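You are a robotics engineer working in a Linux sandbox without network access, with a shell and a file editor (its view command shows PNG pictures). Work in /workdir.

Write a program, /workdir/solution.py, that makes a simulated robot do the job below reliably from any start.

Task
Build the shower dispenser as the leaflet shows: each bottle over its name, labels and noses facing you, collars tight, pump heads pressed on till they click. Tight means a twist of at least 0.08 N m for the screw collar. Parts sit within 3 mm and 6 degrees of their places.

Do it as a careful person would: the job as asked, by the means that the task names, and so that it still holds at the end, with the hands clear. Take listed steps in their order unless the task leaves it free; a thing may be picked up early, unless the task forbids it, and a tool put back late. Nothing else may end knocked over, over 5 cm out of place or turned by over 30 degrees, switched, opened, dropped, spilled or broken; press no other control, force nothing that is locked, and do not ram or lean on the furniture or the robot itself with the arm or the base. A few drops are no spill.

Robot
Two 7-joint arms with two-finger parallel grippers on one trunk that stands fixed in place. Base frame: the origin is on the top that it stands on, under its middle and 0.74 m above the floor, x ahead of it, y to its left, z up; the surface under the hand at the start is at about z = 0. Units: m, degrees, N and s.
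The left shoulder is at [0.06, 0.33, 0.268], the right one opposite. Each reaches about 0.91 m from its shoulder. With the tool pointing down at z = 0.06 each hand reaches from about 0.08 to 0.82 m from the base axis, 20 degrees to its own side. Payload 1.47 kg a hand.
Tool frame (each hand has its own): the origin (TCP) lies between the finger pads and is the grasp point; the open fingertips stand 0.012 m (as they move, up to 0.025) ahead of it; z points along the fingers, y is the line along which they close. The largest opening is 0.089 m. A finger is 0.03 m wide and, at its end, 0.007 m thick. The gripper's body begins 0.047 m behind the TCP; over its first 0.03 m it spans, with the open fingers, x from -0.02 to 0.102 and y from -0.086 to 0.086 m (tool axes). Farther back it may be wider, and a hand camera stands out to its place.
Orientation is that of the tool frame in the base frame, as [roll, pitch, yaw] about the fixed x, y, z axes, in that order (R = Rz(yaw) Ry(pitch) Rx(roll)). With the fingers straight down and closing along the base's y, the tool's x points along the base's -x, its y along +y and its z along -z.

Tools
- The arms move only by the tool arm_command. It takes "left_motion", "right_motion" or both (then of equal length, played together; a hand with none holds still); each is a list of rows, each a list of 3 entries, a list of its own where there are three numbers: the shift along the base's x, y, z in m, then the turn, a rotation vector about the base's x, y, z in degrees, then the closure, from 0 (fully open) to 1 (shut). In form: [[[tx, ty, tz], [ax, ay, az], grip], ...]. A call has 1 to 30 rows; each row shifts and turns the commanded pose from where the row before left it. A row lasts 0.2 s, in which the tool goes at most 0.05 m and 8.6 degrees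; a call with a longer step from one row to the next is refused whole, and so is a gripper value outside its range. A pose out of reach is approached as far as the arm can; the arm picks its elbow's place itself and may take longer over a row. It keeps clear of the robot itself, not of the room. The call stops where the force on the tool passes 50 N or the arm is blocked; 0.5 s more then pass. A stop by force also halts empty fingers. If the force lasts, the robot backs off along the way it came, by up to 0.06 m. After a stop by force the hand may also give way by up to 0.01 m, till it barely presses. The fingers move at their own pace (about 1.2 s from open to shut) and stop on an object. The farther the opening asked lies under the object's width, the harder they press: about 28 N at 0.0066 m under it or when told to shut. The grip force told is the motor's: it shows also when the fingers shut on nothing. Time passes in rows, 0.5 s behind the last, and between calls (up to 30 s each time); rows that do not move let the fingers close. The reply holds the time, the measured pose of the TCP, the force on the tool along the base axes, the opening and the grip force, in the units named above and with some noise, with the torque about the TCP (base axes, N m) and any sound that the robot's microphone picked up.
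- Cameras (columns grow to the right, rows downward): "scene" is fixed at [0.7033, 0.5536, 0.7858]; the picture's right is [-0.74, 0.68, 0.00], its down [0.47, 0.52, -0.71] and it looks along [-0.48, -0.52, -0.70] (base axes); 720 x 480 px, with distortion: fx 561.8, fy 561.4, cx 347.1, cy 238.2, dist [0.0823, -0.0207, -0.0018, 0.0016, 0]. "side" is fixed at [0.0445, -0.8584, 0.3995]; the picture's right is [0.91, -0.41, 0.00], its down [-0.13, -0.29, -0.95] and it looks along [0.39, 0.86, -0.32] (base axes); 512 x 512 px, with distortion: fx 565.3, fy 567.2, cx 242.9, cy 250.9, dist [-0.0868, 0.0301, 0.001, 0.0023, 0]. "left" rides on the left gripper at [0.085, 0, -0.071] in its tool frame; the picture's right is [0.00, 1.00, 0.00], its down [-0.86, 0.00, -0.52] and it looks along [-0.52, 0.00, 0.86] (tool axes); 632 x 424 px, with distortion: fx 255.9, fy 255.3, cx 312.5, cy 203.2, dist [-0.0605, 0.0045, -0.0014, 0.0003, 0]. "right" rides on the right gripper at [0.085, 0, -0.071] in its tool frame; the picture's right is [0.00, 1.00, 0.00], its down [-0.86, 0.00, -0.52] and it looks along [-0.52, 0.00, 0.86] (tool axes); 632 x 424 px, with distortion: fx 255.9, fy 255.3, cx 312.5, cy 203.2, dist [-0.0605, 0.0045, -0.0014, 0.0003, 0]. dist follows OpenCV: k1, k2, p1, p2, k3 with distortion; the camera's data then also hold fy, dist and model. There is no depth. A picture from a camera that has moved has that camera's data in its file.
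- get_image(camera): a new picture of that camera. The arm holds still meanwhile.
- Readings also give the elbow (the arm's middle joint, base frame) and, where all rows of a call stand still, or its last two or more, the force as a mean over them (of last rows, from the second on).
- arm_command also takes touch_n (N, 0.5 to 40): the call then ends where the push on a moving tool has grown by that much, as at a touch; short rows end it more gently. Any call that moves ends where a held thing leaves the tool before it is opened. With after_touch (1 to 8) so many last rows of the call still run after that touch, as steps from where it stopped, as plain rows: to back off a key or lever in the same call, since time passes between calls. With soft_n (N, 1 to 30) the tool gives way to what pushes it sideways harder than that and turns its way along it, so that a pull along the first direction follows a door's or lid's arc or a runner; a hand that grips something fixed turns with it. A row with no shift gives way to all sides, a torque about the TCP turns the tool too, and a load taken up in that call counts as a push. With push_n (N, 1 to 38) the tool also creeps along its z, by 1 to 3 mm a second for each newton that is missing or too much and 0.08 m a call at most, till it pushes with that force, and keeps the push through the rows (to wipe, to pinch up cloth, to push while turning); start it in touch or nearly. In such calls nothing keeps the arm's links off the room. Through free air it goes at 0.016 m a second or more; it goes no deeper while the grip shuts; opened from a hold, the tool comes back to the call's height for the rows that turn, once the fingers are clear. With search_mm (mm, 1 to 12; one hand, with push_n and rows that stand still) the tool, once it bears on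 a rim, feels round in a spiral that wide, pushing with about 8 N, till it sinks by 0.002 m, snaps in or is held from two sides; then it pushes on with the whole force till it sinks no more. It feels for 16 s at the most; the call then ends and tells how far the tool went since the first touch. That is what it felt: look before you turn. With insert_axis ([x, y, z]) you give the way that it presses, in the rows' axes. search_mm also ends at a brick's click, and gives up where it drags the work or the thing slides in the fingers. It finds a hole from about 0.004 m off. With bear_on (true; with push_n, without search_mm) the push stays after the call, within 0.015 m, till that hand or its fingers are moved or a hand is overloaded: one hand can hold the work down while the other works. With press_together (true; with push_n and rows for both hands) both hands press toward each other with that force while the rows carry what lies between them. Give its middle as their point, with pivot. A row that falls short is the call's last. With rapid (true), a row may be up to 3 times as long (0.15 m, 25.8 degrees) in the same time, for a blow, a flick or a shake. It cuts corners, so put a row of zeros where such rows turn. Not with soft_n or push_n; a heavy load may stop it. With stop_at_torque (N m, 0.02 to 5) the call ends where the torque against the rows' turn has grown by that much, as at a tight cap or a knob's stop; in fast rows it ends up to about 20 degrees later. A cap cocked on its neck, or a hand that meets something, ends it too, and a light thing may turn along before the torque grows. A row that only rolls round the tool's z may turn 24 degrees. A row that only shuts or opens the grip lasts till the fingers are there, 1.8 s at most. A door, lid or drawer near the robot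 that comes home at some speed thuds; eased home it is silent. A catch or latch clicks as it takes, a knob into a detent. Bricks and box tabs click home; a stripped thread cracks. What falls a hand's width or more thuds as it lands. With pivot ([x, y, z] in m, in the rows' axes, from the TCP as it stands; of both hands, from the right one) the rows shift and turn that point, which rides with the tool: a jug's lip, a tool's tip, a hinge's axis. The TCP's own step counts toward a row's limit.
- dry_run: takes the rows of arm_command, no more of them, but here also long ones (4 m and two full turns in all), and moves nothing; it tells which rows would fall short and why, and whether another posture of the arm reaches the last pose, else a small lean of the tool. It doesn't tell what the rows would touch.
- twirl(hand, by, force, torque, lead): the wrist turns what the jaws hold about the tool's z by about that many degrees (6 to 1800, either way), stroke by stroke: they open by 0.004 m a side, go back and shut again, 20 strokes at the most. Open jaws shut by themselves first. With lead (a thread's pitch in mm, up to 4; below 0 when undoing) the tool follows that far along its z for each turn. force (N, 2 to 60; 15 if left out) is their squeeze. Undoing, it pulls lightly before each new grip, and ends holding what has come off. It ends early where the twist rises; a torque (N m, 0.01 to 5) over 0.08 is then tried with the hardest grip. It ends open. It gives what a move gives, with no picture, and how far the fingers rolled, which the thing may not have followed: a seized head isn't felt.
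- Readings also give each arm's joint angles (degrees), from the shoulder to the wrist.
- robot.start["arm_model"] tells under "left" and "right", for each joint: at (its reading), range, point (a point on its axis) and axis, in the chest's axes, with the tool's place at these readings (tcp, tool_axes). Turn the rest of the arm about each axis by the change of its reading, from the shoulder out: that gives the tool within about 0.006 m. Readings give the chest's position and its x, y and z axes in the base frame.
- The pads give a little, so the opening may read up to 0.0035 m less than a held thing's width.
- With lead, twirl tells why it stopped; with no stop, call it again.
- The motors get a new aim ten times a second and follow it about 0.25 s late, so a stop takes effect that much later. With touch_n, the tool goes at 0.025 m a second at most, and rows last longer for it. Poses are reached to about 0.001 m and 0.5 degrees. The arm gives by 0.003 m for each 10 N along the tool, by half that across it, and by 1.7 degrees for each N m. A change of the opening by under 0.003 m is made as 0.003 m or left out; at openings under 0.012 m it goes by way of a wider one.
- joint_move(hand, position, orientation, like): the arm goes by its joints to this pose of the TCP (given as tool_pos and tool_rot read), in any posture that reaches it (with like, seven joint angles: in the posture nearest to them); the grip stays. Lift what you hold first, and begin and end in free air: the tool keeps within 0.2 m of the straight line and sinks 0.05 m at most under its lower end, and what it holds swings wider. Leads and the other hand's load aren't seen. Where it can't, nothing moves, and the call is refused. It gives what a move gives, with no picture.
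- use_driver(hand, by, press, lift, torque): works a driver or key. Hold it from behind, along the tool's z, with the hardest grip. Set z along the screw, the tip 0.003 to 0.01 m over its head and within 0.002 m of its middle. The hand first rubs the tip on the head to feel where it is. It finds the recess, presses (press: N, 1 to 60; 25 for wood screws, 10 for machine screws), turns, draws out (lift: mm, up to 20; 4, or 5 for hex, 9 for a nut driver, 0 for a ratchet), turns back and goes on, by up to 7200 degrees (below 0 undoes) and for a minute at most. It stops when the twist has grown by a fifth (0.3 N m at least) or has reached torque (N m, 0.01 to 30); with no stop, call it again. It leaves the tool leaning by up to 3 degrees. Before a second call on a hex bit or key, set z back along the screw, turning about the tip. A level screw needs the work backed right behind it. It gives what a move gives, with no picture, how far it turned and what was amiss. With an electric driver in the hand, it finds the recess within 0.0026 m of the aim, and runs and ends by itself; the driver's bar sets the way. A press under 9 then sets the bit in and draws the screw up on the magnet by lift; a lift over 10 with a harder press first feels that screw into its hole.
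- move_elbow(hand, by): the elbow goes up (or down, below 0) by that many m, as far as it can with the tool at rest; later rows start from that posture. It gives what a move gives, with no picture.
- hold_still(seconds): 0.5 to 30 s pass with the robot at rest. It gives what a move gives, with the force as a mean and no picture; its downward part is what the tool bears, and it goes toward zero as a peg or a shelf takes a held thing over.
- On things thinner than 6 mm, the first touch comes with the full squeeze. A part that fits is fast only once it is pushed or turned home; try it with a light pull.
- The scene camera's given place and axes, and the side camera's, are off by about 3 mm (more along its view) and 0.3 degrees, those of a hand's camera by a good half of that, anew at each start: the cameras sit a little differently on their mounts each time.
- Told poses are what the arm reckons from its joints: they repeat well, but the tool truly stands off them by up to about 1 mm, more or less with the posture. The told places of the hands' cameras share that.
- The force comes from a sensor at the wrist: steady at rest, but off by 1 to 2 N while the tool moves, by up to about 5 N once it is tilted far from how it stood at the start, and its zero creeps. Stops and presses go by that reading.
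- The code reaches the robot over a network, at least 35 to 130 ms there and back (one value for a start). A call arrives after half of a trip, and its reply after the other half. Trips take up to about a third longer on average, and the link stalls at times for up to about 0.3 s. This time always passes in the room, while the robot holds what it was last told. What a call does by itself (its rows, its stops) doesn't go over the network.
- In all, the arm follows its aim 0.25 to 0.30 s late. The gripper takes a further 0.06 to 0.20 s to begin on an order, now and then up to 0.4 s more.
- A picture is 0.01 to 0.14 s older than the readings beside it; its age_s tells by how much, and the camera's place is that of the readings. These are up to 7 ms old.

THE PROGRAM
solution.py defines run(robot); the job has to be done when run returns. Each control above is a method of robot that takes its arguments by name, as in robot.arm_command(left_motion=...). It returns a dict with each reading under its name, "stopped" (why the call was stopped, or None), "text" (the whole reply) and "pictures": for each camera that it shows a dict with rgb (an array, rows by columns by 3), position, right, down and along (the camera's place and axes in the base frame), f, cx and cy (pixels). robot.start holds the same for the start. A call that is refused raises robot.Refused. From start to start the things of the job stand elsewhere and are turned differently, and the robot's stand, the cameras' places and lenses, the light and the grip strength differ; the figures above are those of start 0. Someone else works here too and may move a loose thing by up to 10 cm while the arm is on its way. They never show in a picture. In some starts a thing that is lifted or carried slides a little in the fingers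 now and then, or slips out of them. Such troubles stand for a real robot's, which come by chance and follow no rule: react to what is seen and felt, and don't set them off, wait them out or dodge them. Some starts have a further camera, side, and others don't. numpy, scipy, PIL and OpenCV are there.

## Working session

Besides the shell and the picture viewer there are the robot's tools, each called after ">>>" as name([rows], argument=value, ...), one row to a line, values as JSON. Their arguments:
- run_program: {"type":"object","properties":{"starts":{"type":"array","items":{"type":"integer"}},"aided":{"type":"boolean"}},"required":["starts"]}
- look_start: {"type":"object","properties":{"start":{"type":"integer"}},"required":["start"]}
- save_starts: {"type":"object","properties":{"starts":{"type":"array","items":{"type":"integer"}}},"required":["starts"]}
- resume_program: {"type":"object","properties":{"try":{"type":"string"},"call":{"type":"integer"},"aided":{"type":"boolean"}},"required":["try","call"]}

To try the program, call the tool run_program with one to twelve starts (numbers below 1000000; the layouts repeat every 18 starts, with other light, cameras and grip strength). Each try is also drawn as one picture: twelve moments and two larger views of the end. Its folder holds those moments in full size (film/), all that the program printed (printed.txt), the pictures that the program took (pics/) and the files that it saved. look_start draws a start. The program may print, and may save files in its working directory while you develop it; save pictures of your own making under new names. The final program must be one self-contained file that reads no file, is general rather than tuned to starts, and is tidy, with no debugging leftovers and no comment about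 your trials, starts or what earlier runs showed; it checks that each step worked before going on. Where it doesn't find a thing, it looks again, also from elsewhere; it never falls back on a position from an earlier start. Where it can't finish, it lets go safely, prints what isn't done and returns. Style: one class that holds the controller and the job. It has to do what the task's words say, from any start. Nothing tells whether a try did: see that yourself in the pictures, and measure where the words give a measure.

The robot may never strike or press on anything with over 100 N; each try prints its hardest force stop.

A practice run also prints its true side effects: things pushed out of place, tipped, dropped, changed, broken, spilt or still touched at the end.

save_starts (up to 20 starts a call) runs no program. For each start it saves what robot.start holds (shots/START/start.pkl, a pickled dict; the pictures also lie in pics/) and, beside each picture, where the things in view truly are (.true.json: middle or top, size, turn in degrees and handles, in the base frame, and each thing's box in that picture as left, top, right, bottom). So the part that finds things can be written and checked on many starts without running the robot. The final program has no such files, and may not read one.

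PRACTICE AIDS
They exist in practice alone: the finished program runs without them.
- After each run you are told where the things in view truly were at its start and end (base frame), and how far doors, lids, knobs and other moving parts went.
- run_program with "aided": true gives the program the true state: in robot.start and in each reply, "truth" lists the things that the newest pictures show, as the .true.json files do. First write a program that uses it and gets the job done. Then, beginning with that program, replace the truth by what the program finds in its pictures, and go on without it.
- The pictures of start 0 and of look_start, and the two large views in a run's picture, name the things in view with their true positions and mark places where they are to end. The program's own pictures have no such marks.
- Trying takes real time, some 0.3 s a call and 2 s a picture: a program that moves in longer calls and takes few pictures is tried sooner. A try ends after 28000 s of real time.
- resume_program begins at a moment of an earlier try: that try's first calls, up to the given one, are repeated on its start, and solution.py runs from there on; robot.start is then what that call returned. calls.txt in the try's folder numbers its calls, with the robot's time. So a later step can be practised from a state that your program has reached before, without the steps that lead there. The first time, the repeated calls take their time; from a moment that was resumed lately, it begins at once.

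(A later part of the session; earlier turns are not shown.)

```bash
cd /workdir && cat src/c_search.py src/d_arm.py
```

```text
def new_thing(kind, pose):
    return Record(kind=kind, shape=SHAPES[kind], pose=pose, quality=0.0, seen=0.0, slot=None, done=False,
                  clicked=False, sure=kind not in BOTTLES, failures=0)


def new_hand(pose, opening):
    return Record(kind="hand", shape=hand_shape(int(np.clip(round(opening / MM), 0, 89))), pose=pose)


def table_tint(view):
    """The colour of the bare table top in a view, or None where too little of it shows."""
    spots = np.stack(np.meshgrid(np.arange(0.12, 0.5, 0.01), np.arange(-0.5, 0.5, 0.01), 0), -1).reshape(-1, 3)
    pixels = project(view, spots)
    shades = sample(view.image, pixels[None])[0][in_picture(view, pixels)] + 1
    red, blue = shades[:, 0] / shades[:, 1], shades[:, 2] / shades[:, 1]
    shades = shades[(red > 0.98) & (red < 1.32) & (blue > 0.6) & (blue < 0.93) & (abs(shades[:, 1] - 170) < 20)]
    return np.median(shades / shades.mean(1, keepdims=True), axis=0) if len(shades) > 100 else None


def table_side(views, side):
    """How far the table top reaches to one side: where the views agree that its brightness ends."""
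    reaches = np.arange(0.42, 0.78, 0.005)
    spots = np.stack(np.meshgrid(np.arange(0, 0.4, 0.01), side * reaches, 0), -1)[:, :, 0]
    falls, counts = np.zeros(len(reaches) - 2), 50
    for view in views:
        pixels = project(view, spots)
        light = np.log(sample(view.image, pixels).mean(2) + 20)
        seen = in_picture(view, pixels) & (carry(view.inward, spots)[..., 2] > 0.1)
        both = seen[:-2] & seen[2:]
        falls += (np.clip(light[:-2] - light[2:], -0.2, 0.2) * both).sum(1)
        counts += both.sum(1)
    return side * reaches[1 + np.argmax(falls / counts)]


def hide(view, things):
    """Notes in a view how far off the known things are, and which colour they show."""
    rows, columns = view.image.shape[:2]
    pixels = np.stack(np.meshgrid(np.arange(1.5, columns, 4), np.arange(1.5, rows, 4)), -1)
    lens = np.vstack([np.c_[np.diag(view.focal), view.centre], Z])
    flat = cv2.undistortPoints(pixels.reshape(-1, 1, 2), lens, view.dist).reshape(-1, 2)
    rays = np.c_[flat, np.ones(len(flat))]
    depth, colour = np.full(len(rays), np.inf), np.full(len(rays), "", "U8")
    for thing in things + view.arms:
        frame = inverse(view.inward @ thing.pose)
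        for piece in thing.shape.solids:
            hit = pierce(piece, frame[:3, 3], rays @ frame[:3, :3].T)
            colour[hit < depth] = "print" if thing.kind == "leaflet" else piece.colour
            depth = np.minimum(depth, hit)
    view.depth, view.shown = depth.reshape(pixels.shape[:2]), colour.reshape(pixels.shape[:2])
    view.limits = {}


def likeness(view, colour, points):
    """How likely the picture shows a colour at each point, and whether it can tell there at all."""
    if colour not in view.limits:
        alike = np.isin(view.shown, (colour, "print") + LOOK_ALIKE.get(colour, ()))
        view.limits[colour] = ndimage.minimum_filter(np.where(alike, 0, view.depth + 0.012), 2)
    pixels = project(view, points)
    seen = in_picture(view, pixels)
    column, row = (np.where(seen, pixels[..., axis] + 0.5, 0).astype(int) for axis in (0, 1))
    depth = points @ view.inward[2, :3] + view.inward[2, 3]
    seen &= (depth > 0.02) & (depth < view.limits[colour][row // 4, column // 4])
    return view.maps[colour][row, column] / 255, seen


def hints(views, colour, width, heights, count):
    """The places over the table where the views agree best on a patch of some colour and width."""
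    cell = 0.006
    grid = np.stack(np.meshgrid(*(np.arange(*span, cell) for span in TABLE), heights, indexing="ij"), -1)
    votes, voters = np.zeros(grid.shape[:3]), np.full(grid.shape[:3], 0.7)
    for view in views:
        value, seen = likeness(view, colour, grid)
        votes += np.where(seen, np.sqrt(value), 0)
        voters += seen
    agreed = (votes / voters) ** 2
    blur = np.array([width, width, 0]) / cell
    patch = ndimage.gaussian_filter(agreed, blur / 4) - ndimage.gaussian_filter(agreed, blur * 0.8)
    patch[(grid[..., 0] > 0.67) | (abs(grid[..., 1]) > 0.57)] = -1
    places = []
    for _ in range(count):
        place = grid[np.unravel_index(np.argmax(patch), patch.shape)]
        places.append(place)
        patch[np.linalg.norm((grid - place) * (1, 1, 0.5), axis=-1) < 0.015 + 0.4 * width] = -1
    return places


def probes(form, margin):
    """For each colour of a shape: points just inside it and just outside it, and their normals."""
    total = sum(np.sqrt(piece.area) for piece in form.solids)
    groups = []
    for piece in (p for p in form.solids if p.colour in COLOURS):
        skin = strew(piece, int(90 * np.sqrt(piece.area) / total))
        normals = unit(np.exp((skin @ piece.planes[:, :3].T + piece.planes[:, 3]) / margin) @ piece.planes[:, :3])
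        bare = gap([Record(shape=form, pose=np.eye(4))], skin + margin * normals) > 0.3 * margin
        groups.append((piece.colour, (skin - 0.001 * normals)[bare], (skin + margin * normals)[bare], normals[bare]))
    for hole in form.mouths:
        spots = (hole.corners[::6] + 2 * hole.middle) / 3
        groups.append(("dark", spots, spots, np.tile(hole.facing, (len(spots), 1))))
    return {colour: [np.vstack([g[i] for g in groups if g[0] == colour]) for i in (1, 2, 3)]
            for colour in {g[0] for g in groups}}


def rate(groups, turns, origins, views):
    """For many poses, how well a thing covers its colours in the views and no more than that."""
    sums = np.zeros((4, len(turns)))
    for colour, group in groups.items():
        inner, outer, normals = ((turns @ points.T).transpose(0, 2, 1) for points in group)
        inner, outer = inner + origins[:, None], outer + origins[:, None]
        for view in views:
            facing = (normals * unit(view.camera[:3, 3] - inner)).sum(-1)
            for row, points, counts in ((0, inner, facing > -0.2), (2, outer, abs(facing) < 0.4)):
                value, seen = likeness(view, colour, points)
                sums[row] += (value * (seen & counts)).sum(1)
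                sums[row + 1] += (counts * np.where(seen, 1, 0.25)).sum(1)
    return sums[0] / (sums[1] + 1) - 0.7 * sums[2] / (sums[3] + 1)


def resting_turns(kind, chance, count):
    """Random ways for a thing to stand or lie, and a few ways to lean."""
    hull = ConvexHull(SHAPES[kind].corners)
    faces = hull.points[hull.simplices]
    area = np.linalg.norm(np.cross(faces[:, 1] - faces[:, 0], faces[:, 2] - faces[:, 0]), axis=1)
    below = hull.equations[chance.choice(len(area), count, p=area / area.sum()), :3]
    below[-count // 4:] = unit(below[-count // 4:] + chance.normal(0, 0.5, (count // 4, 3)))
    below[:count if kind in FLAT + ("bar",) else count // 4] = -Z
    tip = unit(np.cross(below, -Z) + 1e-9 * X) * np.arccos(np.clip(-below[:, 2:], -1, 1))
    yaws = np.radians(chance.normal(-90, 15, count) if kind == "leaflet" else chance.uniform(0, 360, count))
    return (Rotation.from_rotvec(np.outer(yaws, Z)) * Rotation.from_rotvec(tip)).as_matrix()


def ground(place, things):
    """Height of what lies under a place."""
    drops = [place[2]]
    for thing in things:
        frame = inverse(thing.pose)
        drops += [pierce(piece, carry(frame, place), -frame[None, :3, 2])[0] for piece in thing.shape.solids]
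    return place[2] - min(drops)


def swarm(kind, place, views, known):
    """The best rated poses of a thing that rests near a place."""
    form, chance, count = SHAPES[kind], CHANCE, 1000
    groups = probes(form, 0.003 + 0.06 * form.radius)
    floor = 0 if kind in FLAT else ground(place + 0.004 * Z, known)
    free = np.array([1, 1, kind not in FLAT])
    turns = resting_turns(kind, chance, count)
    origins = place - turns @ form.solids[0].middle + chance.normal(0, 0.3 * form.radius, (count, 3))
    origins[:, 2] = floor - (turns[:, 2] @ form.corners.T).min(1)
    kept = (np.zeros((0, 3, 3)), np.zeros((0, 3)), np.zeros(0))
    for fineness in 0.8 ** np.arange(10):
        lowest = (turns[:, 2] @ form.corners.T).min(1) + origins[:, 2]
        origins[:, 2] += np.clip(lowest, max(floor - 0.035, 0), floor + 0.01) - lowest
        scores = rate(groups, turns, origins, views)
        turns, origins, scores = (np.concatenate(pair) for pair in zip(kept, (turns, origins, scores)))
        leaders = distinct(form, turns, origins, scores, int(6 + 24 * fineness ** 2))
        kept = (turns[leaders], origins[leaders], scores[leaders])
        parents = np.repeat(leaders, 200 // len(leaders))
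        spins = chance.normal(0, 0.3 * fineness, (len(parents), 3)) * (Z if kind in FLAT else 1)
        middles = origins[parents] + turns[parents] @ form.solids[0].middle
        turns = Rotation.from_rotvec(spins).as_matrix() @ turns[parents]
        origins = middles - turns @ form.solids[0].middle
        origins += chance.normal(0, 0.13 * form.radius * fineness, origins.shape) * free
    return [(score, shift(origin) @ turn(Rotation.from_matrix(axes).as_rotvec(degrees=True)))
            for axes, origin, score in zip(*kept)]


def distinct(form, turns, origins, scores, count):
    """Indices of the best poses that differ clearly from all better ones."""
    chosen, scores = [], scores.copy()
    while len(chosen) < count and np.isfinite(scores.max()):
        best = np.argmax(scores)
        chosen.append(best)
        relative = turns[best].T @ turns
        about = np.arctan2(relative[:, 1, 0], relative[:, 0, 0])
        scores[(relative[:, 2, 2] > 0.95) & (np.cos(about * form.symmetry) >= np.cos(0.35 * form.symmetry))
               & (np.linalg.norm(origins - origins[best], axis=1) < 0.4 * form.radius)] = -np.inf
    return np.array(chosen)


def stored_poses(kind, things):
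    """Where the boards keep the pumps and the bar."""
    if kind == "pump":
        return [t.pose @ shift(x, 0.07, 0.13) for t in things if t.kind == "pump board" for x in (-0.055, 0, 0.055)]
    return [t.pose @ shift(0, y, 0.016) for t in things if (kind, t.kind) == ("bar", "bottle board") for y in (-0.045, 0.045)]


def views_of(place, views, count=6):
    """The nearest views that have a place in the picture."""
    showing = [v for v in views if in_picture(v, project(v, place), 10) and carry(v.inward, place)[2] > 0.02]
    return sorted(showing, key=lambda v: np.linalg.norm(v.camera[:3, 3] - place))[:count]


def try_pose(kind, pose, views, known):
    """A thing fitted to the views from a guessed pose; its quality tells how well it fits."""
    thing = new_thing(kind, pose)
    prior = LEVEL if kind in FLAT else FREE
    if kind == "bar":
        prior = spread(20, 20, 10, 2, 4, 20)
    thing.quality = fit([thing], views, known, [prior], (16, 12, 9, 6, 4, 3, 2) if kind in FLAT else (8, 6, 4, 3, 2, 2))[0]
    if kind not in FLAT + ("bar",):
        skin = carry(thing.pose, thing.shape.skin)
        hollow = [t for t in known if (t.kind == "holder" or t.slot is not None) and t.kind != kind and thing.pose[2, 2] > 0.98]
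        hover = min(skin[:, 2].min(), max(gap(hollow, skin).min(), 0),
                    gap([t for t in known if all(t is not other for other in hollow)], skin).min())
        thing.quality *= np.interp(hover, (-0.01, -0.003, 0.003, 0.007), (0.3, 1, 1, 0.6))
    return thing


def best_near(kind, place, views, known, guesses=()):
    """The thing of a kind that fits the views best near a place."""
    poses = list(guesses)
    if kind in BOTTLES and place[2] > 0.12:
        leans = [np.eye(4)] * 2 + [turn(turn(Z, toward)[:3, 0], 13) for toward in range(0, 360, 60)]
        poses += [shift(place) @ lean @ turn(Z, yaw + 22 * (index % 2)) @ shift(0, 0, -0.135)
                  for index, lean in enumerate(leans) for yaw in (0, 45)]
    else:
        rated = swarm(kind, place, views, known)
        poses += [pose for score, pose in rated if score >= 0.6 * rated[0][0]]
    return max((try_pose(kind, pose, views, known) for pose in poses or [shift(place)]), key=lambda t: t.quality)


def polish(thing, views, known):
    """The best of a thing and its fits from shifted, turned and flipped poses."""
    if thing.shape.radius > 0.1:
        nudges = [shift(axis * size * thing.shape.radius) for axis in (X, Y) for size in (0.15, -0.15, 0.4, -0.4)]
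    else:
        nudges = [turn(X, 180), turn(Y, 180)] + [turn(axis, by) for axis in (X, Y, Z) for by in (20, -20, 50, -50)]
    for nudge in nudges:
        pivot = shift(thing.shape.middle * Z)
        other = try_pose(thing.kind, thing.pose @ pivot @ nudge @ inverse(pivot), views, known)
        thing = other if other.quality > thing.quality else thing
    return thing


def search(kind, views, known, wanted=1, places=()):
    """Up to so many things of a kind that the views show apart from the known things."""
    for view in views:
        hide(view, known)
    found, taken = [], []
    for place in list(places) or [place for sign in SIGNS[kind] for place in hints(views, *sign)]:
        near = views_of(place, views)
        if len(near) > 1:
            found.append(best_near(kind, place, near, known))
    for thing in sorted(found, key=lambda t: -t.quality):
        if len(taken) < wanted and gap(taken, carry(thing.pose, thing.shape.solids[0].middle[None]))[0] > 0.005:
            taken.append(polish(thing, views_of(middle_of(thing), views, 8), known))
    return taken


def partner(hand):
    return HANDS[1 - HANDS.index(hand)]


def arm_model(start, hand):
    model = start["arm_model"][hand]
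    chest, tool = shift(start["chest position"]), shift(model["tcp"])
    chest[:3, :3], tool[:3, :3] = np.transpose(start["chest axes"]), np.transpose(model["tool_axes"])
    return Record(at=np.array(model["at"]), limits=np.array(model["range"]), points=carry(chest, model["point"]),
                  axes=unit(model["axis"] @ chest[:3, :3].T), tool=chest @ tool)


def forward(arm, joints):
    """The tool's pose and each joint's point and axis at some joint angles."""
    frame, points, axes = np.eye(4), [], []
    for point, axis, by in zip(arm.points, arm.axes, joints - arm.at):
        points.append(carry(frame, point))
        axes.append(frame[:3, :3] @ axis)
        step = turn(axis, by)
        step[:3, 3] = point - step[:3, :3] @ point
        frame = frame @ step
    return frame @ arm.tool, np.array(points), np.array(axes)


def forearm(points, axes):
    return new_thing("limb", along(points[5], axes[4] * (axes[4] @ (points[3] - points[5]))))


def posture(arm, goal, near=None):
    """Joint angles for a tool pose, near the given ones or else with the elbow up; None if there are none."""
    if near is None:
        joints = np.array([heading(goal[:3, 3] - arm.points[0]) * arm.axes[0, 2], -10, 0, 125, 0, 60, 0.0])
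        frame, _, axes = forward(arm, joints)
        joints[6] = heading([frame[:3, 0] @ goal[:3, 0], np.cross(frame[:3, 0], goal[:3, 0]) @ axes[6]])
    else:
        joints = near.copy()
    ease = np.array([1, 1, 0.15, 1, 1, 1, 1])
    for _ in range(50):
        frame, points, axes = forward(arm, joints)
        offset, spin = change(frame, goal)
        error = np.r_[offset, 0.3 * np.radians(spin)]
        if np.linalg.norm(error) < 5e-4:
            joints = wrap(joints) if near is None else joints
            spare = np.minimum(joints - arm.limits[:, 0], arm.limits[:, 1] - joints)
            return joints if (spare > (8, 5, 5, 4, 8, 5, 8)).all() and joints[3] > 25 else None
        slopes = np.vstack([np.cross(axes, frame[:3, 3] - points).T, 0.3 * axes.T]) * ease
        step = np.degrees(ease * (slopes.T @ np.linalg.solve(slopes @ slopes.T + 2e-4 * np.eye(6), error)))
        joints = joints + step * min(1, 30 / np.abs(step).max())
    return None


def ways_up(tool):
    """Directions in which a tool may rise: straight up, back along its fingers, or out from the robot."""
    return Z, Z - 1.4 * tool[:3, 2] * (1, 1, 0), Z + 0.7 * X


def grips(final, cost, width, contacts, bites, closings, tilts=(0,), asides=(0,)):
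    """Ways to grip a part across its axis, from millimetres and degrees; the first of each kind are the best.

    The bite is how far the fingertips reach past the place of contact. A final grip is one that the part
    can be fitted with.
    """
    ways = []
    for place, bite, closing, tilt, aside in itertools.product(contacts, bites, closings, tilts, asides):
        contact = shift(np.array(place) * MM) @ down(closing - 90, tilt)
        ways.append(Record(final=final, rest=None, width=width * MM, contact=contact,
                           frame=contact @ shift(aside * MM, 0, bite * MM - fingertip(width * MM)),
                           cost=cost + (place != contacts[0]) + (bites[0] - bite) / 6 + abs(aside) / 20))
    return ways


ROUND, SQUARE, LEANS = range(0, 360, 15), range(0, 360, 90), range(-30, 31, 10)
STEEP, FROM_BELOW = (-55, -42, 42, 55), (*range(70, 140, 15), 160, 180, -160, *range(-70, -140, -15))
BAR_PLACES = [(x, 0, 4) for x in (0, -66, 66)]
GRIPS = {
    **dict.fromkeys(BOTTLES, grips(True, 0, 46, [(0, 0, 100)], (23,), (90, 270), (0, 12, -12))
                    + grips(False, 0, 46, [(0, 0, 100)], (23,), (0, 180))
                    + grips(False, 1, 46, [(0, 0, z) for z in (70, 85, 55)], (9, 3, -6), SQUARE, (30, -30, *STEEP))
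                    + grips(False, 4, 46, [(0, 0, 82)], (12, -2), SQUARE, (70, -70, 80, -80, 90, -90))),
    "bar": grips(True, 0, 40, BAR_PLACES, (9, 6.5, 4.5, 2.3, 1.3, 0.3), (90, 270), LEANS[1:-1])
    + grips(True, 1, 40, BAR_PLACES, (0,), (90, 270), (30, -30, 38, -38)),
    "pump": grips(True, 0, 14, [(0, 0, 9)], (4.5,), ROUND) + grips(False, 0, 15, [(0, 0, -16)], (4, 1), ROUND, FROM_BELOW, (0, 4, -4)),
    "collar": grips(True, 0, 32, [(0, 0, 15)], (12, 9, 6, 3), ROUND, LEANS) + grips(False, 0, 32, [(0, 0, 18)], (5, 2), ROUND, STEEP)
    + grips(False, 0, 32, [(0, 0, 5)], (5, 2), ROUND, FROM_BELOW, (0, 9, -9)),
    "head": grips(True, 0, 24, [(0, 0, 17)], (13, 9, 6, 3.5), (0, 180), LEANS)
    + grips(True, 0.5, 24, [(0, 0, 17)], (8, 3.5), (20, -20, 160, 200), LEANS)
    + grips(False, 0, 24, [(0, 0, 17)], (4, 1), (0, 20, 40, -20, -40, 180, 160, 140, 200, 220), (*LEANS, *STEEP), (0, 8, -8))
    + grips(False, 1, 55, [(0, -15.5, 17)], (4, 1), (90, 270), (*LEANS, *STEEP))
    + grips(False, 0, 16, [(0, 0, 5)], (4.5, 2), ROUND, FROM_BELOW, (0, 6, -6, 10, -10)),
}
ACROSS = (90, -90, 75, -75, 105, -105, 60, -60, 120, -120)
LYING_BOTTLE = (grips(False, 6, 46, [(0, 0, z) for z in (55, 35, 75, 18, 90)], (9, -4, -12), SQUARE, ACROSS)
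                + grips(False, 12, 21.6, [(0, 0, 122)], (8, 3), range(0, 360, 30), ACROSS[:4]))


def pinches(part):
    """Rough grips on a part, whichever way it lies: good enough to lay it down elsewhere."""
    rest = moved(part.pose, -part.pose[:3, 3])
    rest[2, 3] = -carry(rest, part.shape.corners)[:, 2].min()
    if part.kind not in ("collar", "head"):
        return [Record(**{**vars(grip), "rest": rest}) for grip in LYING_BOTTLE if part.kind in BOTTLES]
    ways = []
    level = shift(part.shape.middle * Z) @ inverse(moved(rest, -rest[:3, 3])) @ turn(Z, heading(rest[:3, 2]))
    for yaw, pitch, roll in itertools.product(range(10, 360, 20), (0, 15, -15, 28, -28, 40, -40), (0, 15, -15, 28, -28)):
        axes = level @ down(yaw, pitch) @ turn(X, roll) @ shift(-0.25 * MM * pitch, 0, 0)
        local = carry(inverse(axes), part.shape.skin)
        span = local[abs(local[:, 0]) < 0.017, 1]
        width, contact = np.ptp(span), axes @ shift(0, (span.min() + span.max()) / 2, 0)
        ways += [Record(final=False, rest=rest, width=width, contact=contact, cost=width / 0.003 - bite / 0.003,
                        frame=contact @ shift(0, 0, bite - fingertip(width)))
                 for bite, widest in ((0.005, 0.036), (0.002, 0.036), (-0.002, 0.0238)) if width < widest]
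    return ways


def floor_room(things, points):
    """How far points lie from the footprints of some things."""
    cell, corner = 0.004, np.array([-0.1, -0.6])
    taken = np.zeros((225, 300), np.uint8)
    taken[0, 0] = 1
    for thing in things:
        for piece in thing.shape.solids:
            footprint = ((carry(thing.pose, piece.corners)[:, :2] - corner) / cell).round().astype(np.int32)
            cv2.fillConvexPoly(taken, cv2.convexHull(footprint[:, ::-1].copy()), 1)
    room = cell * (ndimage.distance_transform_edt(1 - taken) - ndimage.distance_transform_edt(taken))
    return ndimage.map_coordinates(room, np.moveaxis((points - corner) / cell, -1, 0), order=1, cval=-1)


def slide_path(holder, obstacles):
    """Poses by which the holder slides, with the most room, till it stands well with its names to the robot."""
    steps, yaws = np.arange(-12, 13) * 0.015, FACING + np.arange(0, 360, 10)
    places = holder.pose[:2, 3] + np.stack(np.meshgrid(steps, steps, indexing="ij"), -1)
    spots = np.stack(np.meshgrid(np.linspace(-0.125, 0.125, 15), np.linspace(-0.045, 0.045, 5), 0), -1).reshape(-1, 3)
    covered = np.array([places[:, :, None] + carry(turn(Z, yaw), spots)[:, :2] for yaw in yaws])
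    least = floor_room(obstacles, covered).min(-1)
    beyond = np.maximum(abs(places - (0.36, 0)) - (0.05, 0.08), 0).sum(-1)
    price = 1 + (np.maximum(0.025 - least, 0) / 0.006) ** 2 + 100 * np.maximum(beyond - 0.08, 0)
    price[:, (0, -1)] = price[:, :, (0, -1)] = np.inf
    ending = np.full(price.shape, np.inf)
    ending[0] = 300 * beyond + 150 * np.maximum(0.05 - least[0], 0)
    for kinds, wanted in ((("collar", "head"), 0.11), (BOTTLES + ("leaflet",), 0.07)):
        room = floor_room([thing for thing in obstacles if thing.kind in kinds], covered[0]).min(-1)
        ending[0] += (np.maximum(wanted - room, 0) / 0.012) ** 2
    moves = [sign * axis for axis in np.eye(3, dtype=int) for sign in (1, -1)]
    total = ending
    for _ in range(80):
        total = np.minimum.reduce([total] + [np.roll(total + price, -move, (0, 1, 2)) for move in moves])
    path = [np.array([round((heading(holder.pose[:3, 0]) - FACING) / 10) % 36, 12, 12])]
    while total[tuple(path[-1])] < ending[tuple(path[-1])]:
        path.append(min(((path[-1] + move) % price.shape for move in moves),
                        key=lambda node: total[tuple(node)] + price[tuple(node)]))
    return [shift(*places[i, j], 0) @ turn(Z, yaws[k]) for k, i, j in path]
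```

```bash
cd /workdir && cat src/a_geom.py src/c_fit.py dev.py st.py t3.py m.sh su.sh lg.sh
```

```text
"""Builds the shower dispenser: holder, bottles, locking bar, pumps, collars and pump heads.

Every thing is modelled as a few convex solids. The same solids give the outlines that are fitted to
the hand cameras' pictures and the clearances by which grasps and paths are chosen.
"""
import functools
import itertools
from types import SimpleNamespace as Record

import cv2
import numpy as np
from scipy import ndimage
from scipy.spatial import ConvexHull
from scipy.spatial.transform import Rotation

MM = 0.001
HANDS = ("left", "right")
X, Y, Z = np.eye(3)


def shift(*offset):
    """Transform that moves by a vector."""
    frame = np.eye(4)
    frame[:3, 3] = np.ravel(offset)
    return frame


def turn(axis, degrees=1.0):
    """Transform that turns about an axis through the origin."""
    frame = np.eye(4)
    frame[:3, :3] = cv2.Rodrigues(np.asarray(axis, float) * np.radians(degrees))[0]
    return frame


def inverse(frame):
    return np.linalg.inv(frame)


def carry(frame, points):
    """Points, given in a frame, in the axes that the frame is given in."""
    return np.asarray(points) @ frame[:3, :3].T + frame[:3, 3]


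def unit(vectors):
    return vectors / np.maximum(np.linalg.norm(vectors, axis=-1, keepdims=True), 1e-12)


def angle(a, b):
    return np.degrees(np.arccos(np.clip(unit(a) @ unit(b), -1, 1)))


def wrap(degrees):
    return (degrees + 180) % 360 - 180


def heading(vector):
    return np.degrees(np.arctan2(vector[1], vector[0]))


def change(start, end):
    """Shift (m) and rotation vector (degrees) from one frame to another."""
    spin = Rotation.from_matrix(end[:3, :3] @ start[:3, :3].T).as_rotvec(degrees=True)
    return end[:3, 3] - start[:3, 3], spin


def alike(first, second, distance, degrees):
    offset, spin = change(first, second)
    return np.linalg.norm(offset) <= distance and np.linalg.norm(spin) <= degrees


def moved(frame, offset=(0, 0, 0), spin=(0, 0, 0)):
    """A frame shifted along the base axes and turned about its own origin."""
    result = turn(spin) @ frame
    result[:3, 3] = frame[:3, 3] + offset
    return result


def upright(frame):
    """The frame with its z axis set plumb."""
    plumb = moved(frame, spin=unit(np.cross(frame[:3, 2], Z)) * angle(frame[:3, 2], Z))
    return shift(frame[:3, 3]) @ turn(Z, heading(plumb[:3, 0]))


def down(yaw, pitch=0.0):
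    """Tool axes with the fingers down, the camera looking toward the yaw, tipped forward by the pitch."""
    return turn(Z, yaw) @ turn(Y, 180 - pitch)


def along(origin, direction):
    """A frame at a point with its z axis in a direction."""
    return shift(origin) @ turn(unit(np.cross(Z, direction) + 1e-9 * X), angle(Z, direction))


def ring(z, a, b=None, corner=0.0, x=0.0, y=0.0):
    """Level circle of radius a, or rectangle of half sides a and b, from millimetres."""
    if b is None:
        b = corner = a
    step = 15 if a == corner else 30
    cos, sin = (f(np.radians(np.arange(step / 2, 360, step))) for f in (np.cos, np.sin))
    across, along = [np.sign(w) * (half - corner) + 1.005 * corner * w for w, half in ((cos, a), (sin, b))]
    return np.unique(np.c_[across + x, along + y, np.full(len(cos), z)], axis=0) * MM


def hoop(y, z, radius, tilt):
    """Circle about a point in the plane x = 0, tipped about x by some degrees."""
    return carry(shift(0, y * MM, z * MM) @ turn(X, tilt), ring(0, radius))


def solid(colour, *rings):
    """Convex hull of some rings."""
    corners = np.vstack(rings)
    hull = ConvexHull(corners)
    middle = (corners.min(0) + corners.max(0)) / 2
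    return Record(colour=colour, corners=corners, middle=middle, faces=corners[hull.simplices], area=hull.area,
                  planes=np.unique(hull.equations.round(7), axis=0),
                  radius=np.linalg.norm(corners - middle, axis=1).max())


def strew(piece, count):
    """Points spread over a solid's faces, most of them near its edges."""
    chance = np.random.default_rng(0)
    faces = piece.faces
    area = np.linalg.norm(np.cross(faces[:, 1] - faces[:, 0], faces[:, 2] - faces[:, 0]), axis=1)
    picked = faces[np.searchsorted(np.cumsum(area), (np.arange(count) + 0.5) / count * area.sum())]
    return np.einsum("nk,nkj->nj", chance.dirichlet((0.3, 0.3, 0.3), count), picked)


def prism(colour, z0, z1, *section, **place):
    return solid(colour, ring(z0, *section, **place), ring(z1, *section, **place))


def mouth(rim, facing=Z):
    """Rim of a dark opening, seen from the side that it faces."""
    return Record(colour="hole", corners=rim, middle=rim.mean(0), facing=facing)


def shape(solids, mouths=(), symmetry=1):
    corners = np.vstack([s.corners for s in solids])
    middle = (corners.min(0) + corners.max(0)) / 2
    skin = np.vstack([corners] + [strew(s, int(np.clip(s.area / 0.008 ** 2, 10, 300))) for s in solids])
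    return Record(solids=solids, mouths=list(mouths), symmetry=symmetry, corners=corners, skin=skin,
                  middle=middle, radius=np.linalg.norm(corners - middle, axis=1).max())


def find_edges(view, points, normals, colours, reach):
    """How many pixels outward the picture's edge lies from each outline point, and how sure that is."""
    steps = np.arange(-reach - 2, reach + 2.1, 0.5)
    line = project(view, points)[:, None] + steps[:, None] * normals[:, None]
    profile = sample(view.image, line)
    slope = np.linalg.norm(profile[:, 2:] - profile[:, :-2], axis=2)[:, 2:-2]
    own = np.ones(line.shape[:2])
    for colour in set(colours) & set(view.maps):
        own[colours == colour] = sample(view.maps[colour], line[colours == colour]) / 255
    inside, outside = own[:, :-8], own[:, 8:]
    known = np.isin(colours, list(view.maps))[:, None]
    match = np.where(known, 0.12 + inside * (1 - 0.8 * outside), 0.6)
    before, here, after = slope[:, :-2], slope[:, 1:-1], slope[:, 2:]
    merit = np.tanh(here / 2.5 / np.sqrt(profile.mean(2)[:, 4:-4] + 20)) * match * (here >= before) * (here >= after)
    best = np.argmax(merit * np.exp(-0.5 * (steps[4:-4] / reach) ** 2), axis=1)
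    before, here, after, merit = (a[np.arange(len(best)), best] for a in (before, here, after, merit))
    peak = 0.25 * (after - before) / np.maximum(2 * here - before - after, 1e-6)
    return steps[4:-4][best] + np.clip(peak, -0.25, 0.25), merit


def leverage(view, points, normals, frame):
    """Pixels that outline points move outward for each shift along and turn about a frame's axes."""
    local = carry(view.inward, points)
    pull = normals * view.focal / local[:, 2:]
    pull = np.c_[pull, -(pull * local[:, :2]).sum(1) / local[:, 2]] @ view.inward[:3, :3]
    return np.c_[pull @ frame[:3, :3], np.cross(points - frame[:3, 3], pull) @ frame[:3, :3]]


def twist(values):
    return shift(values[:3]) @ turn(np.degrees(values[3:]))


def spread(*values):
    """Prior deviations of a pose from three millimetres and three degrees."""
    return np.r_[np.array(values[:3]) * MM, np.radians(values[3:])]


FREE = spread(15, 15, 15, 20, 20, 20)
LEVEL = spread(30, 30, 0.05, 0.02, 0.02, 20)
MOUNT = spread(2, 2, 2, 0.25, 0.25, 0.25)


def fit(things, views, others, priors, reaches=(6, 4, 3, 2, 2), axes=None, trims=None):
    """Moves things till their outlines lie on the pictures' edges; with trims, the cameras too.

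    A prior holds along the given axes, else along the base axes through the thing's middle. Each thing's
    edges may all lie a little farther out or in than its outline, which says nothing about its distance.
    """
    frames = [shift(middle_of(t)) if axes is None else axes for t in things]
    origins = [t.pose for t in things]
    weights = np.concatenate(list(priors) + [MOUNT] * 2) ** -2.0
    state = np.zeros(len(weights))
    mounts = dict(trims or {})
    for reach in reaches:
        rows, misses, merits, owners = [], [], [], []
        for (index, thing), view in itertools.product(enumerate(things), views):
            points, normals, colours = outline(thing, view, [o for o in others + view.arms if o is not thing])
            if len(points) < 5:
                continue
            miss, merit = find_edges(view, points, normals, colours, reach)
            row = np.zeros((len(points), len(state)))
            row[:, 6 * index:6 * index + 6] = leverage(view, points, normals, frames[index])
            if trims:
                column = 6 * (len(things) + HANDS.index(view.hand))
                row[:, column:column + 6] = -leverage(view, points, normals, view.camera)
            rows.append(row), misses.append(miss), merits.append(merit), owners.append(np.full(len(miss), index))
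        if not rows:
            return [0.0] * len(things)
        rows, misses, merits, owners = (np.concatenate(a) for a in (rows, misses, merits, owners))
        rows = np.c_[rows, owners[:, None] == np.arange(len(things))]
        step, stiffness = np.zeros(rows.shape[1]), np.diag(np.r_[weights, np.full(len(things), 2.0)])
        for scale in reach * np.array([0.8, 0.5, 0.3, 0.3]):
            trust = merits / (1 + ((misses - rows @ step) / scale) ** 2) ** 2
            step = np.linalg.solve(rows.T * trust @ rows + stiffness,
                                   rows.T @ (trust * misses) - stiffness[:, :len(state)] @ state)
        state += step[:len(state)]
        for index, thing in enumerate(things):
            thing.pose = frames[index] @ twist(state[6 * index:6 * index + 6]) @ inverse(frames[index]) @ origins[index]
        if trims:
            for hand, values in zip(HANDS, state[-12:].reshape(2, 6)):
                trims[hand] = mounts[hand] @ twist(values)
            for view in views:
                view.camera = view.told @ trims[view.hand]
                view.inward = inverse(view.camera)
    agreement = merits * np.exp(-0.5 * ((misses - rows @ step) / 0.8) ** 2)
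    return [agreement[owners == index].sum() / ((owners == index).sum() + 10) for index in range(len(things))]




# ---- development logging (not part of the final program)
import pickle, time, traceback, copy, os
np.set_printoptions(linewidth=200, precision=1, suppress=True)
KIND={'slate holder':'holder','square green bottle':'green','square cream bottle':'cream','square brown bottle':'brown','locking bar':'bar','dip-tube pump':'pump','screw collar':'collar','pump head':'head','dispenser leaflet':'leaflet','pump board':'pump board','bottle board':'bottle board'}
class Spy:
    def __init__(s, robot):
        s.r=robot; s.start=robot.start; s.Refused=robot.Refused; s.truth=[]; s.n=0; s.t=0; s.f=open('log.txt','w'); s.depth=0; s.shot=None
    def log(s,*a):
        print(f'{s.n:4d} {s.t:5.0f} '+' '*s.depth+' '.join(str(x) for x in a),file=s.f,flush=True)
    def __getattr__(s,name):
        def go(**k):
            s.n+=1
            try: r=getattr(s.r,name)(**k)
            except s.Refused as e:
                s.log('REFUSED',name,str(e)[:200]); raise
            if name=='get_image':
                T=r.get('truth') or []; s.truth=T['things'] if isinstance(T,dict) else T; s.shot=r['pictures'][k['camera']]['rgb']
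            elif name!='dry_run':
                s.t=r['time']; h=k.get('hand') or ('left' if 'left_motion' in k else 'right')
                extra=[l for l in r['text'].split('\n') if l and not l.startswith(('left_','right_','left j','right j','chest','time','stopped','truth'))]
                opt={a:b for a,b in k.items() if a not in('left_motion','right_motion','hand','position','orientation','like','insert_axis')}
                s.log('.',name[:5],h[0],opt or '','p',np.array(r[h+'_tool_pos'])*1e3,'F',np.array(r[h+'_force']),'o %.1f'%(r[h+'_opening']*1e3),(r['stopped'] or '')[:90],' | '.join(extra)[:300])
            return r
        return go
def show(t,spy=None):
    s=f'{t.kind} {middle_of(t)*1e3} y{heading(t.pose[:3,0]):.1f} t{angle(t.pose[:3,2],Z):.1f} q{t.quality:.2f}'
    c=[o for o in (spy.truth if spy else []) if KIND.get(o['name'])==t.kind and 'centre' in o]
    if c:
        o=min(c,key=lambda o:np.linalg.norm(middle_of(t)-o['centre']))
        s+=f" ERR {(middle_of(t)-o['centre'])*1e3} dy{wrap(heading(t.pose[:3,0])-o.get('yaw',0)) if t.shape.symmetry else 0:.1f} truetilt {o.get('tilt')}"
    return s
def brief(a,spy=None):
    if isinstance(a,Record) and hasattr(a,'quality'): return show(a,spy)
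    if isinstance(a,Record) and hasattr(a,'grip'): return f"way({getattr(a,'hand','')} fin={a.final} open={a.opening:.3f} cost={getattr(a,'cost',0):.1f} dir={a.grip.frame[:3,2]*10})"
    if isinstance(a,(str,int,bool)): return str(a)
    if isinstance(a,float): return f'{a:.3f}'
    return ''
class Dev(Dispenser):
    def picture(s,hand):
        v=Dispenser.picture(s,hand); v.n=s.robot.n; v.truth=s.robot.truth; os.makedirs('views',exist_ok=True)
        d={k:x for k,x in vars(v).items() if k not in('maps','image','arms')}
        d.update(jpg=cv2.imencode('.png',s.robot.shot)[1],tool=s.tool(hand),open=s.opening(hand),tint=np.median(s.tints[hand] or [TABLE_TINT],axis=0),
                 arms=[(a.kind,a.pose,s.opening(hand if i==0 else partner(hand))) for i,a in enumerate(v.arms)],state=state(s))
        pickle.dump(d,open(f'views/{v.n}.pkl','wb')); s.robot.log('. picture',hand[0]); return v
def state(s):
    ix=lambda t:next((i for i,o in enumerate(s.things) if o is t),None)
    return dict(things=[{k:copy.copy(x) for k,x in vars(t).items() if k!='shape'} for t in s.things],holder=ix(s.holder),trims=dict(s.trims),tints=copy.deepcopy(s.tints),closure=dict(s.closure),
                loads={h:{**vars(l),'thing':ix(l.thing)} for h,l in s.loads.items()},surveys=s.surveys,calibrated=s.calibrated,now={k:x for k,x in s.now.items() if k not in('pictures','text','truth')})
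def traced(name):
    f=getattr(Dispenser,name)
    def g(s,*a,**k):
        spy=s.robot; t0=time.process_time(); quiet=name in('measure','check_load','adopt','settle','read_label','way_to_grip','holder_grip','bear_down')
        if not quiet: spy.log('>',name,*[x for x in map(brief,a) if x]); pickle.dump(state(s),open(f'state_{name}.pkl','wb'))
        before=[(x.pose.copy()) for x in a if isinstance(x,Record) and hasattr(x,'quality')]
        if name=='check_load': before=[s.loads[a[0]].offset.copy()]
        spy.depth+=1
        try: r=f(s,*a,**k)
        except RuntimeError as e:
            if not hasattr(e,'told'): e.told=1; spy.log('!!',name,e); pickle.dump(state(s),open(f'state_fail{spy.n}.pkl','wb'))
            raise
        finally: spy.depth-=1
        cpu=f'cpu{time.process_time()-t0:.0f}'
        if name=='check_load': l=s.loads[a[0]]; d=change(before[0],l.offset); spy.log('<',name,f'q{r:.2f} d',d[0]*1e3,d[1],show(l.thing,spy))
        elif name=='measure': d=change(before[0],a[0].pose); spy.log('<',name,'d',d[0]*1e3,d[1],f'q{LASTQ[0]:.2f}',show(a[0],spy))
        elif name in('calibrate','find_things'): spy.log('<',name,cpu,*[f'{h} {change(np.eye(4),t)[0]*1e3} {change(np.eye(4),t)[1]*10}' for h,t in s.trims.items()])
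        elif name in('study','adopt','read_label','tighten'): spy.log('<',name,cpu,show(a[0],spy),r if r is not None else '')
        elif name in('way_to_grip','bear_down'): spy.log('<',name,cpu,brief(r))
        elif name=='holder_grip': spy.log('<',name,cpu,r[0],r[2],'of',len(a[0]),'end',a[0][-1][:2,3]*1e3)
        return r
    setattr(Dev,name,g)
for name in 'survey find_things adopt calibrate study read_label measure check_load way_to_grip take set_down hand_over holder_grip slide_holder insert bear_down push_on tighten press aim_nose make_room do_step'.split():
    if hasattr(Dispenser,name): traced(name)
LASTQ=[0]; _fit=fit
def fit(*a,**k):
    r=_fit(*a,**k); LASTQ[0]=r[0]; return r
def run(robot):
    spy=Spy(robot); t0=time.time()
    try: Dev(spy).run()
    except Exception:
        spy.log('CRASH',traceback.format_exc()); print(traceback.format_exc()[-500:])
    spy.log('END real %.0f cpu %.0f'%(time.time()-t0,time.process_time()))
from mock import *
import warnings; warnings.simplefilter('ignore')
def restore(m,st):
    m.things=things_of(st); m.holder=m.things[st['holder']] if st['holder'] is not None else None; m.trims=st['trims']; m.tints=st['tints']; m.closure=st['closure']; m.surveys=st['surveys']; m.calibrated=st['calibrated']
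    m.loads={h:Record(**{**l,'thing':m.things[l['thing']]}) for h,l in st['loads'].items()}; m.now=st['now']; return m
def load(path):
    m=restore(M(Fake()),pickle.load(open('/workdir/runs/'+path,'rb'))); m.robot.now=m.now; m.say=''; return m
def why(m,p,n=4):
    o=m.without(p); print('part',p.kind,middle_of(p)*1e3,'z',p.pose[:3,2]*10,'x',p.pose[:3,0]*10)
    for h in m.hands_for(middle_of(p)):
        rows=[]
        for g in GRIPS[p.kind]:
            tool=p.pose@g.frame
            if angle(tool[:3,2],-Z)>=62: continue
            j=posture(m.arms[h],tool)
            if j is None: continue
            H=new_hand(tool,g.width+.006); sk=carry(tool,H.shape.skin)
            c=min([(sk[:,2].min(),'table')]+[(min(gap([t],sk).min(),gap([H],carry(t.pose,t.shape.skin)).min()),t.kind) for t in o])
            w=m.approach(h,p,g,o); nxt=''
            if w: nxt=str(bool(m.detour(h,p,inverse(g.frame),None)))
            rows.append((float(round(c[0]*1e3,1)),c[1],f'f{int(g.final)} t{angle(tool[:3,2],-Z):.0f} rel{angle(g.frame[:3,2],-Z):.0f} b{m.stance(h,tool@shift(0,0,-.07),g.width+.02,m.things)*1e3:.0f} {nxt}'))
        print(' ',h,len(rows),sorted(rows,reverse=True)[:n])
def why2(m,part):
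    import collections
    others=m.without(part); print('part',part.kind,middle_of(part)*1e3,'z',part.pose[:3,2]*10,'x',part.pose[:3,0]*10)
    for hand in HANDS:
        C=collections.Counter()
        for grip in GRIPS[part.kind]+pinches(part):
            tool=part.pose@grip.frame; tag='P' if grip.rest is not None else 'F' if grip.final else 'N'
            if angle(tool[:3,2],-Z)>=62: continue
            shut=new_hand(tool,grip.width+.002); skin=carry(tool,shut.shape.skin)
            if skin[:,2].min()<.002: r='table'
            elif min(gap([part],skin).min(),gap([shut],carry(part.pose,part.shape.skin)).min())<0: r='self'
            elif posture(m.arms[hand],tool) is None: r='ik'
            elif m.stance(hand,tool,grip.width,others)==-1: r='forearm'
            elif m.stance(hand,tool,grip.width,others)<.002: r='closed'
            elif m.stance(hand,tool@shift(0,0,-.07),grip.width+.02,m.things)<.004: r='back'
            elif m.stance(hand,moved(tool@shift(0,0,-.07),.14*Z),grip.width+.02,m.things)<.018: r='above'
            elif not m.approach(hand,part,grip,others): r='open'
            elif C[tag+'nodetour']>5: r='nodetour'
            elif not m.detour(hand,part,inverse(grip.frame),grip.rest): r='nodetour'
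            else: r='OK'
            C[tag+r]+=1
        print(' ',hand,dict(sorted(C.items())))
def lastfail(run):
    import glob
    return load(sorted(glob.glob(f'/workdir/runs/{run}/state_fail*.pkl'),key=lambda s:int(s.split('fail')[1][:-4]))[-1][len('/workdir/runs/'):])
from st import *
def plan(m,out='/tmp/plan.png',hands=()):
    im=np.full((520,760,3),255,np.uint8)
    P=lambda p:np.c_[380-p[:,1]*700,500-p[:,0]*700].astype(np.int32)
    for t in sorted(list(m.things)+list(hands),key=lambda t:middle_of(t)[2]):
        for s in t.shape.solids:
            cv2.polylines(im,[cv2.convexHull(P(carry(t.pose,s.corners)))],True,(0,0,255) if t.kind=='head' else (0,160,220) if t.kind=='collar' else (200,0,0) if t.kind=='hand' else (90,90,90),1)
    cv2.imwrite(out,im); return im
if __name__=='__main__':
    m=M(Fake()); m.T=fitted(33)[0]; m.say=''
    m.survey(); a=plan(m); m.turn_holder(); b=plan(m)
    cv2.imwrite('/tmp/plan.png',np.hstack([a[80:,150:650],b[80:,150:650]]))
(python t1.py 22 23 28 29 33 > /tmp/a 2>&1) & (python t1.py 24 30 31 32 35 > /tmp/b 2>&1); wait; cat /tmp/a /tmp/b | sed 's/np.float64//g;s/ near \[\]//' | grep -v "is built" | cut -c1-270
# sh su.sh runprefix : troubles and long events per try
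for f in runs/$1*/log.txt; do echo "$(echo $f | cut -d/ -f2): $(grep -h '!!\|CRASH\|REFUSED' $f | awk '{$2="";$3="";print}' | cut -c1-70 | tr '\n' ';' | sed 's/  */ /g') searches $(grep -c search_mm $f) $(tail -1 $f | cut -c1-40)"; done
# sh lg.sh run pattern before after [width]
grep -v picture runs/$1/log.txt | sed 's/  */ /g;s/: the force on the tool.*//;s/arm_c //;s/truetilt/tt/;s/{.touch_n.: \([0-9]\)}/T\1/;s/\. / /g;s/stopped in row/st/;s/ (.* hand)//;s/{.touch_n.: \([0-9]*\)}/T\1/' | grep -m${6:-1} -B$3 -A$4 -- "$2" | cut -c1-${5:-150}
```

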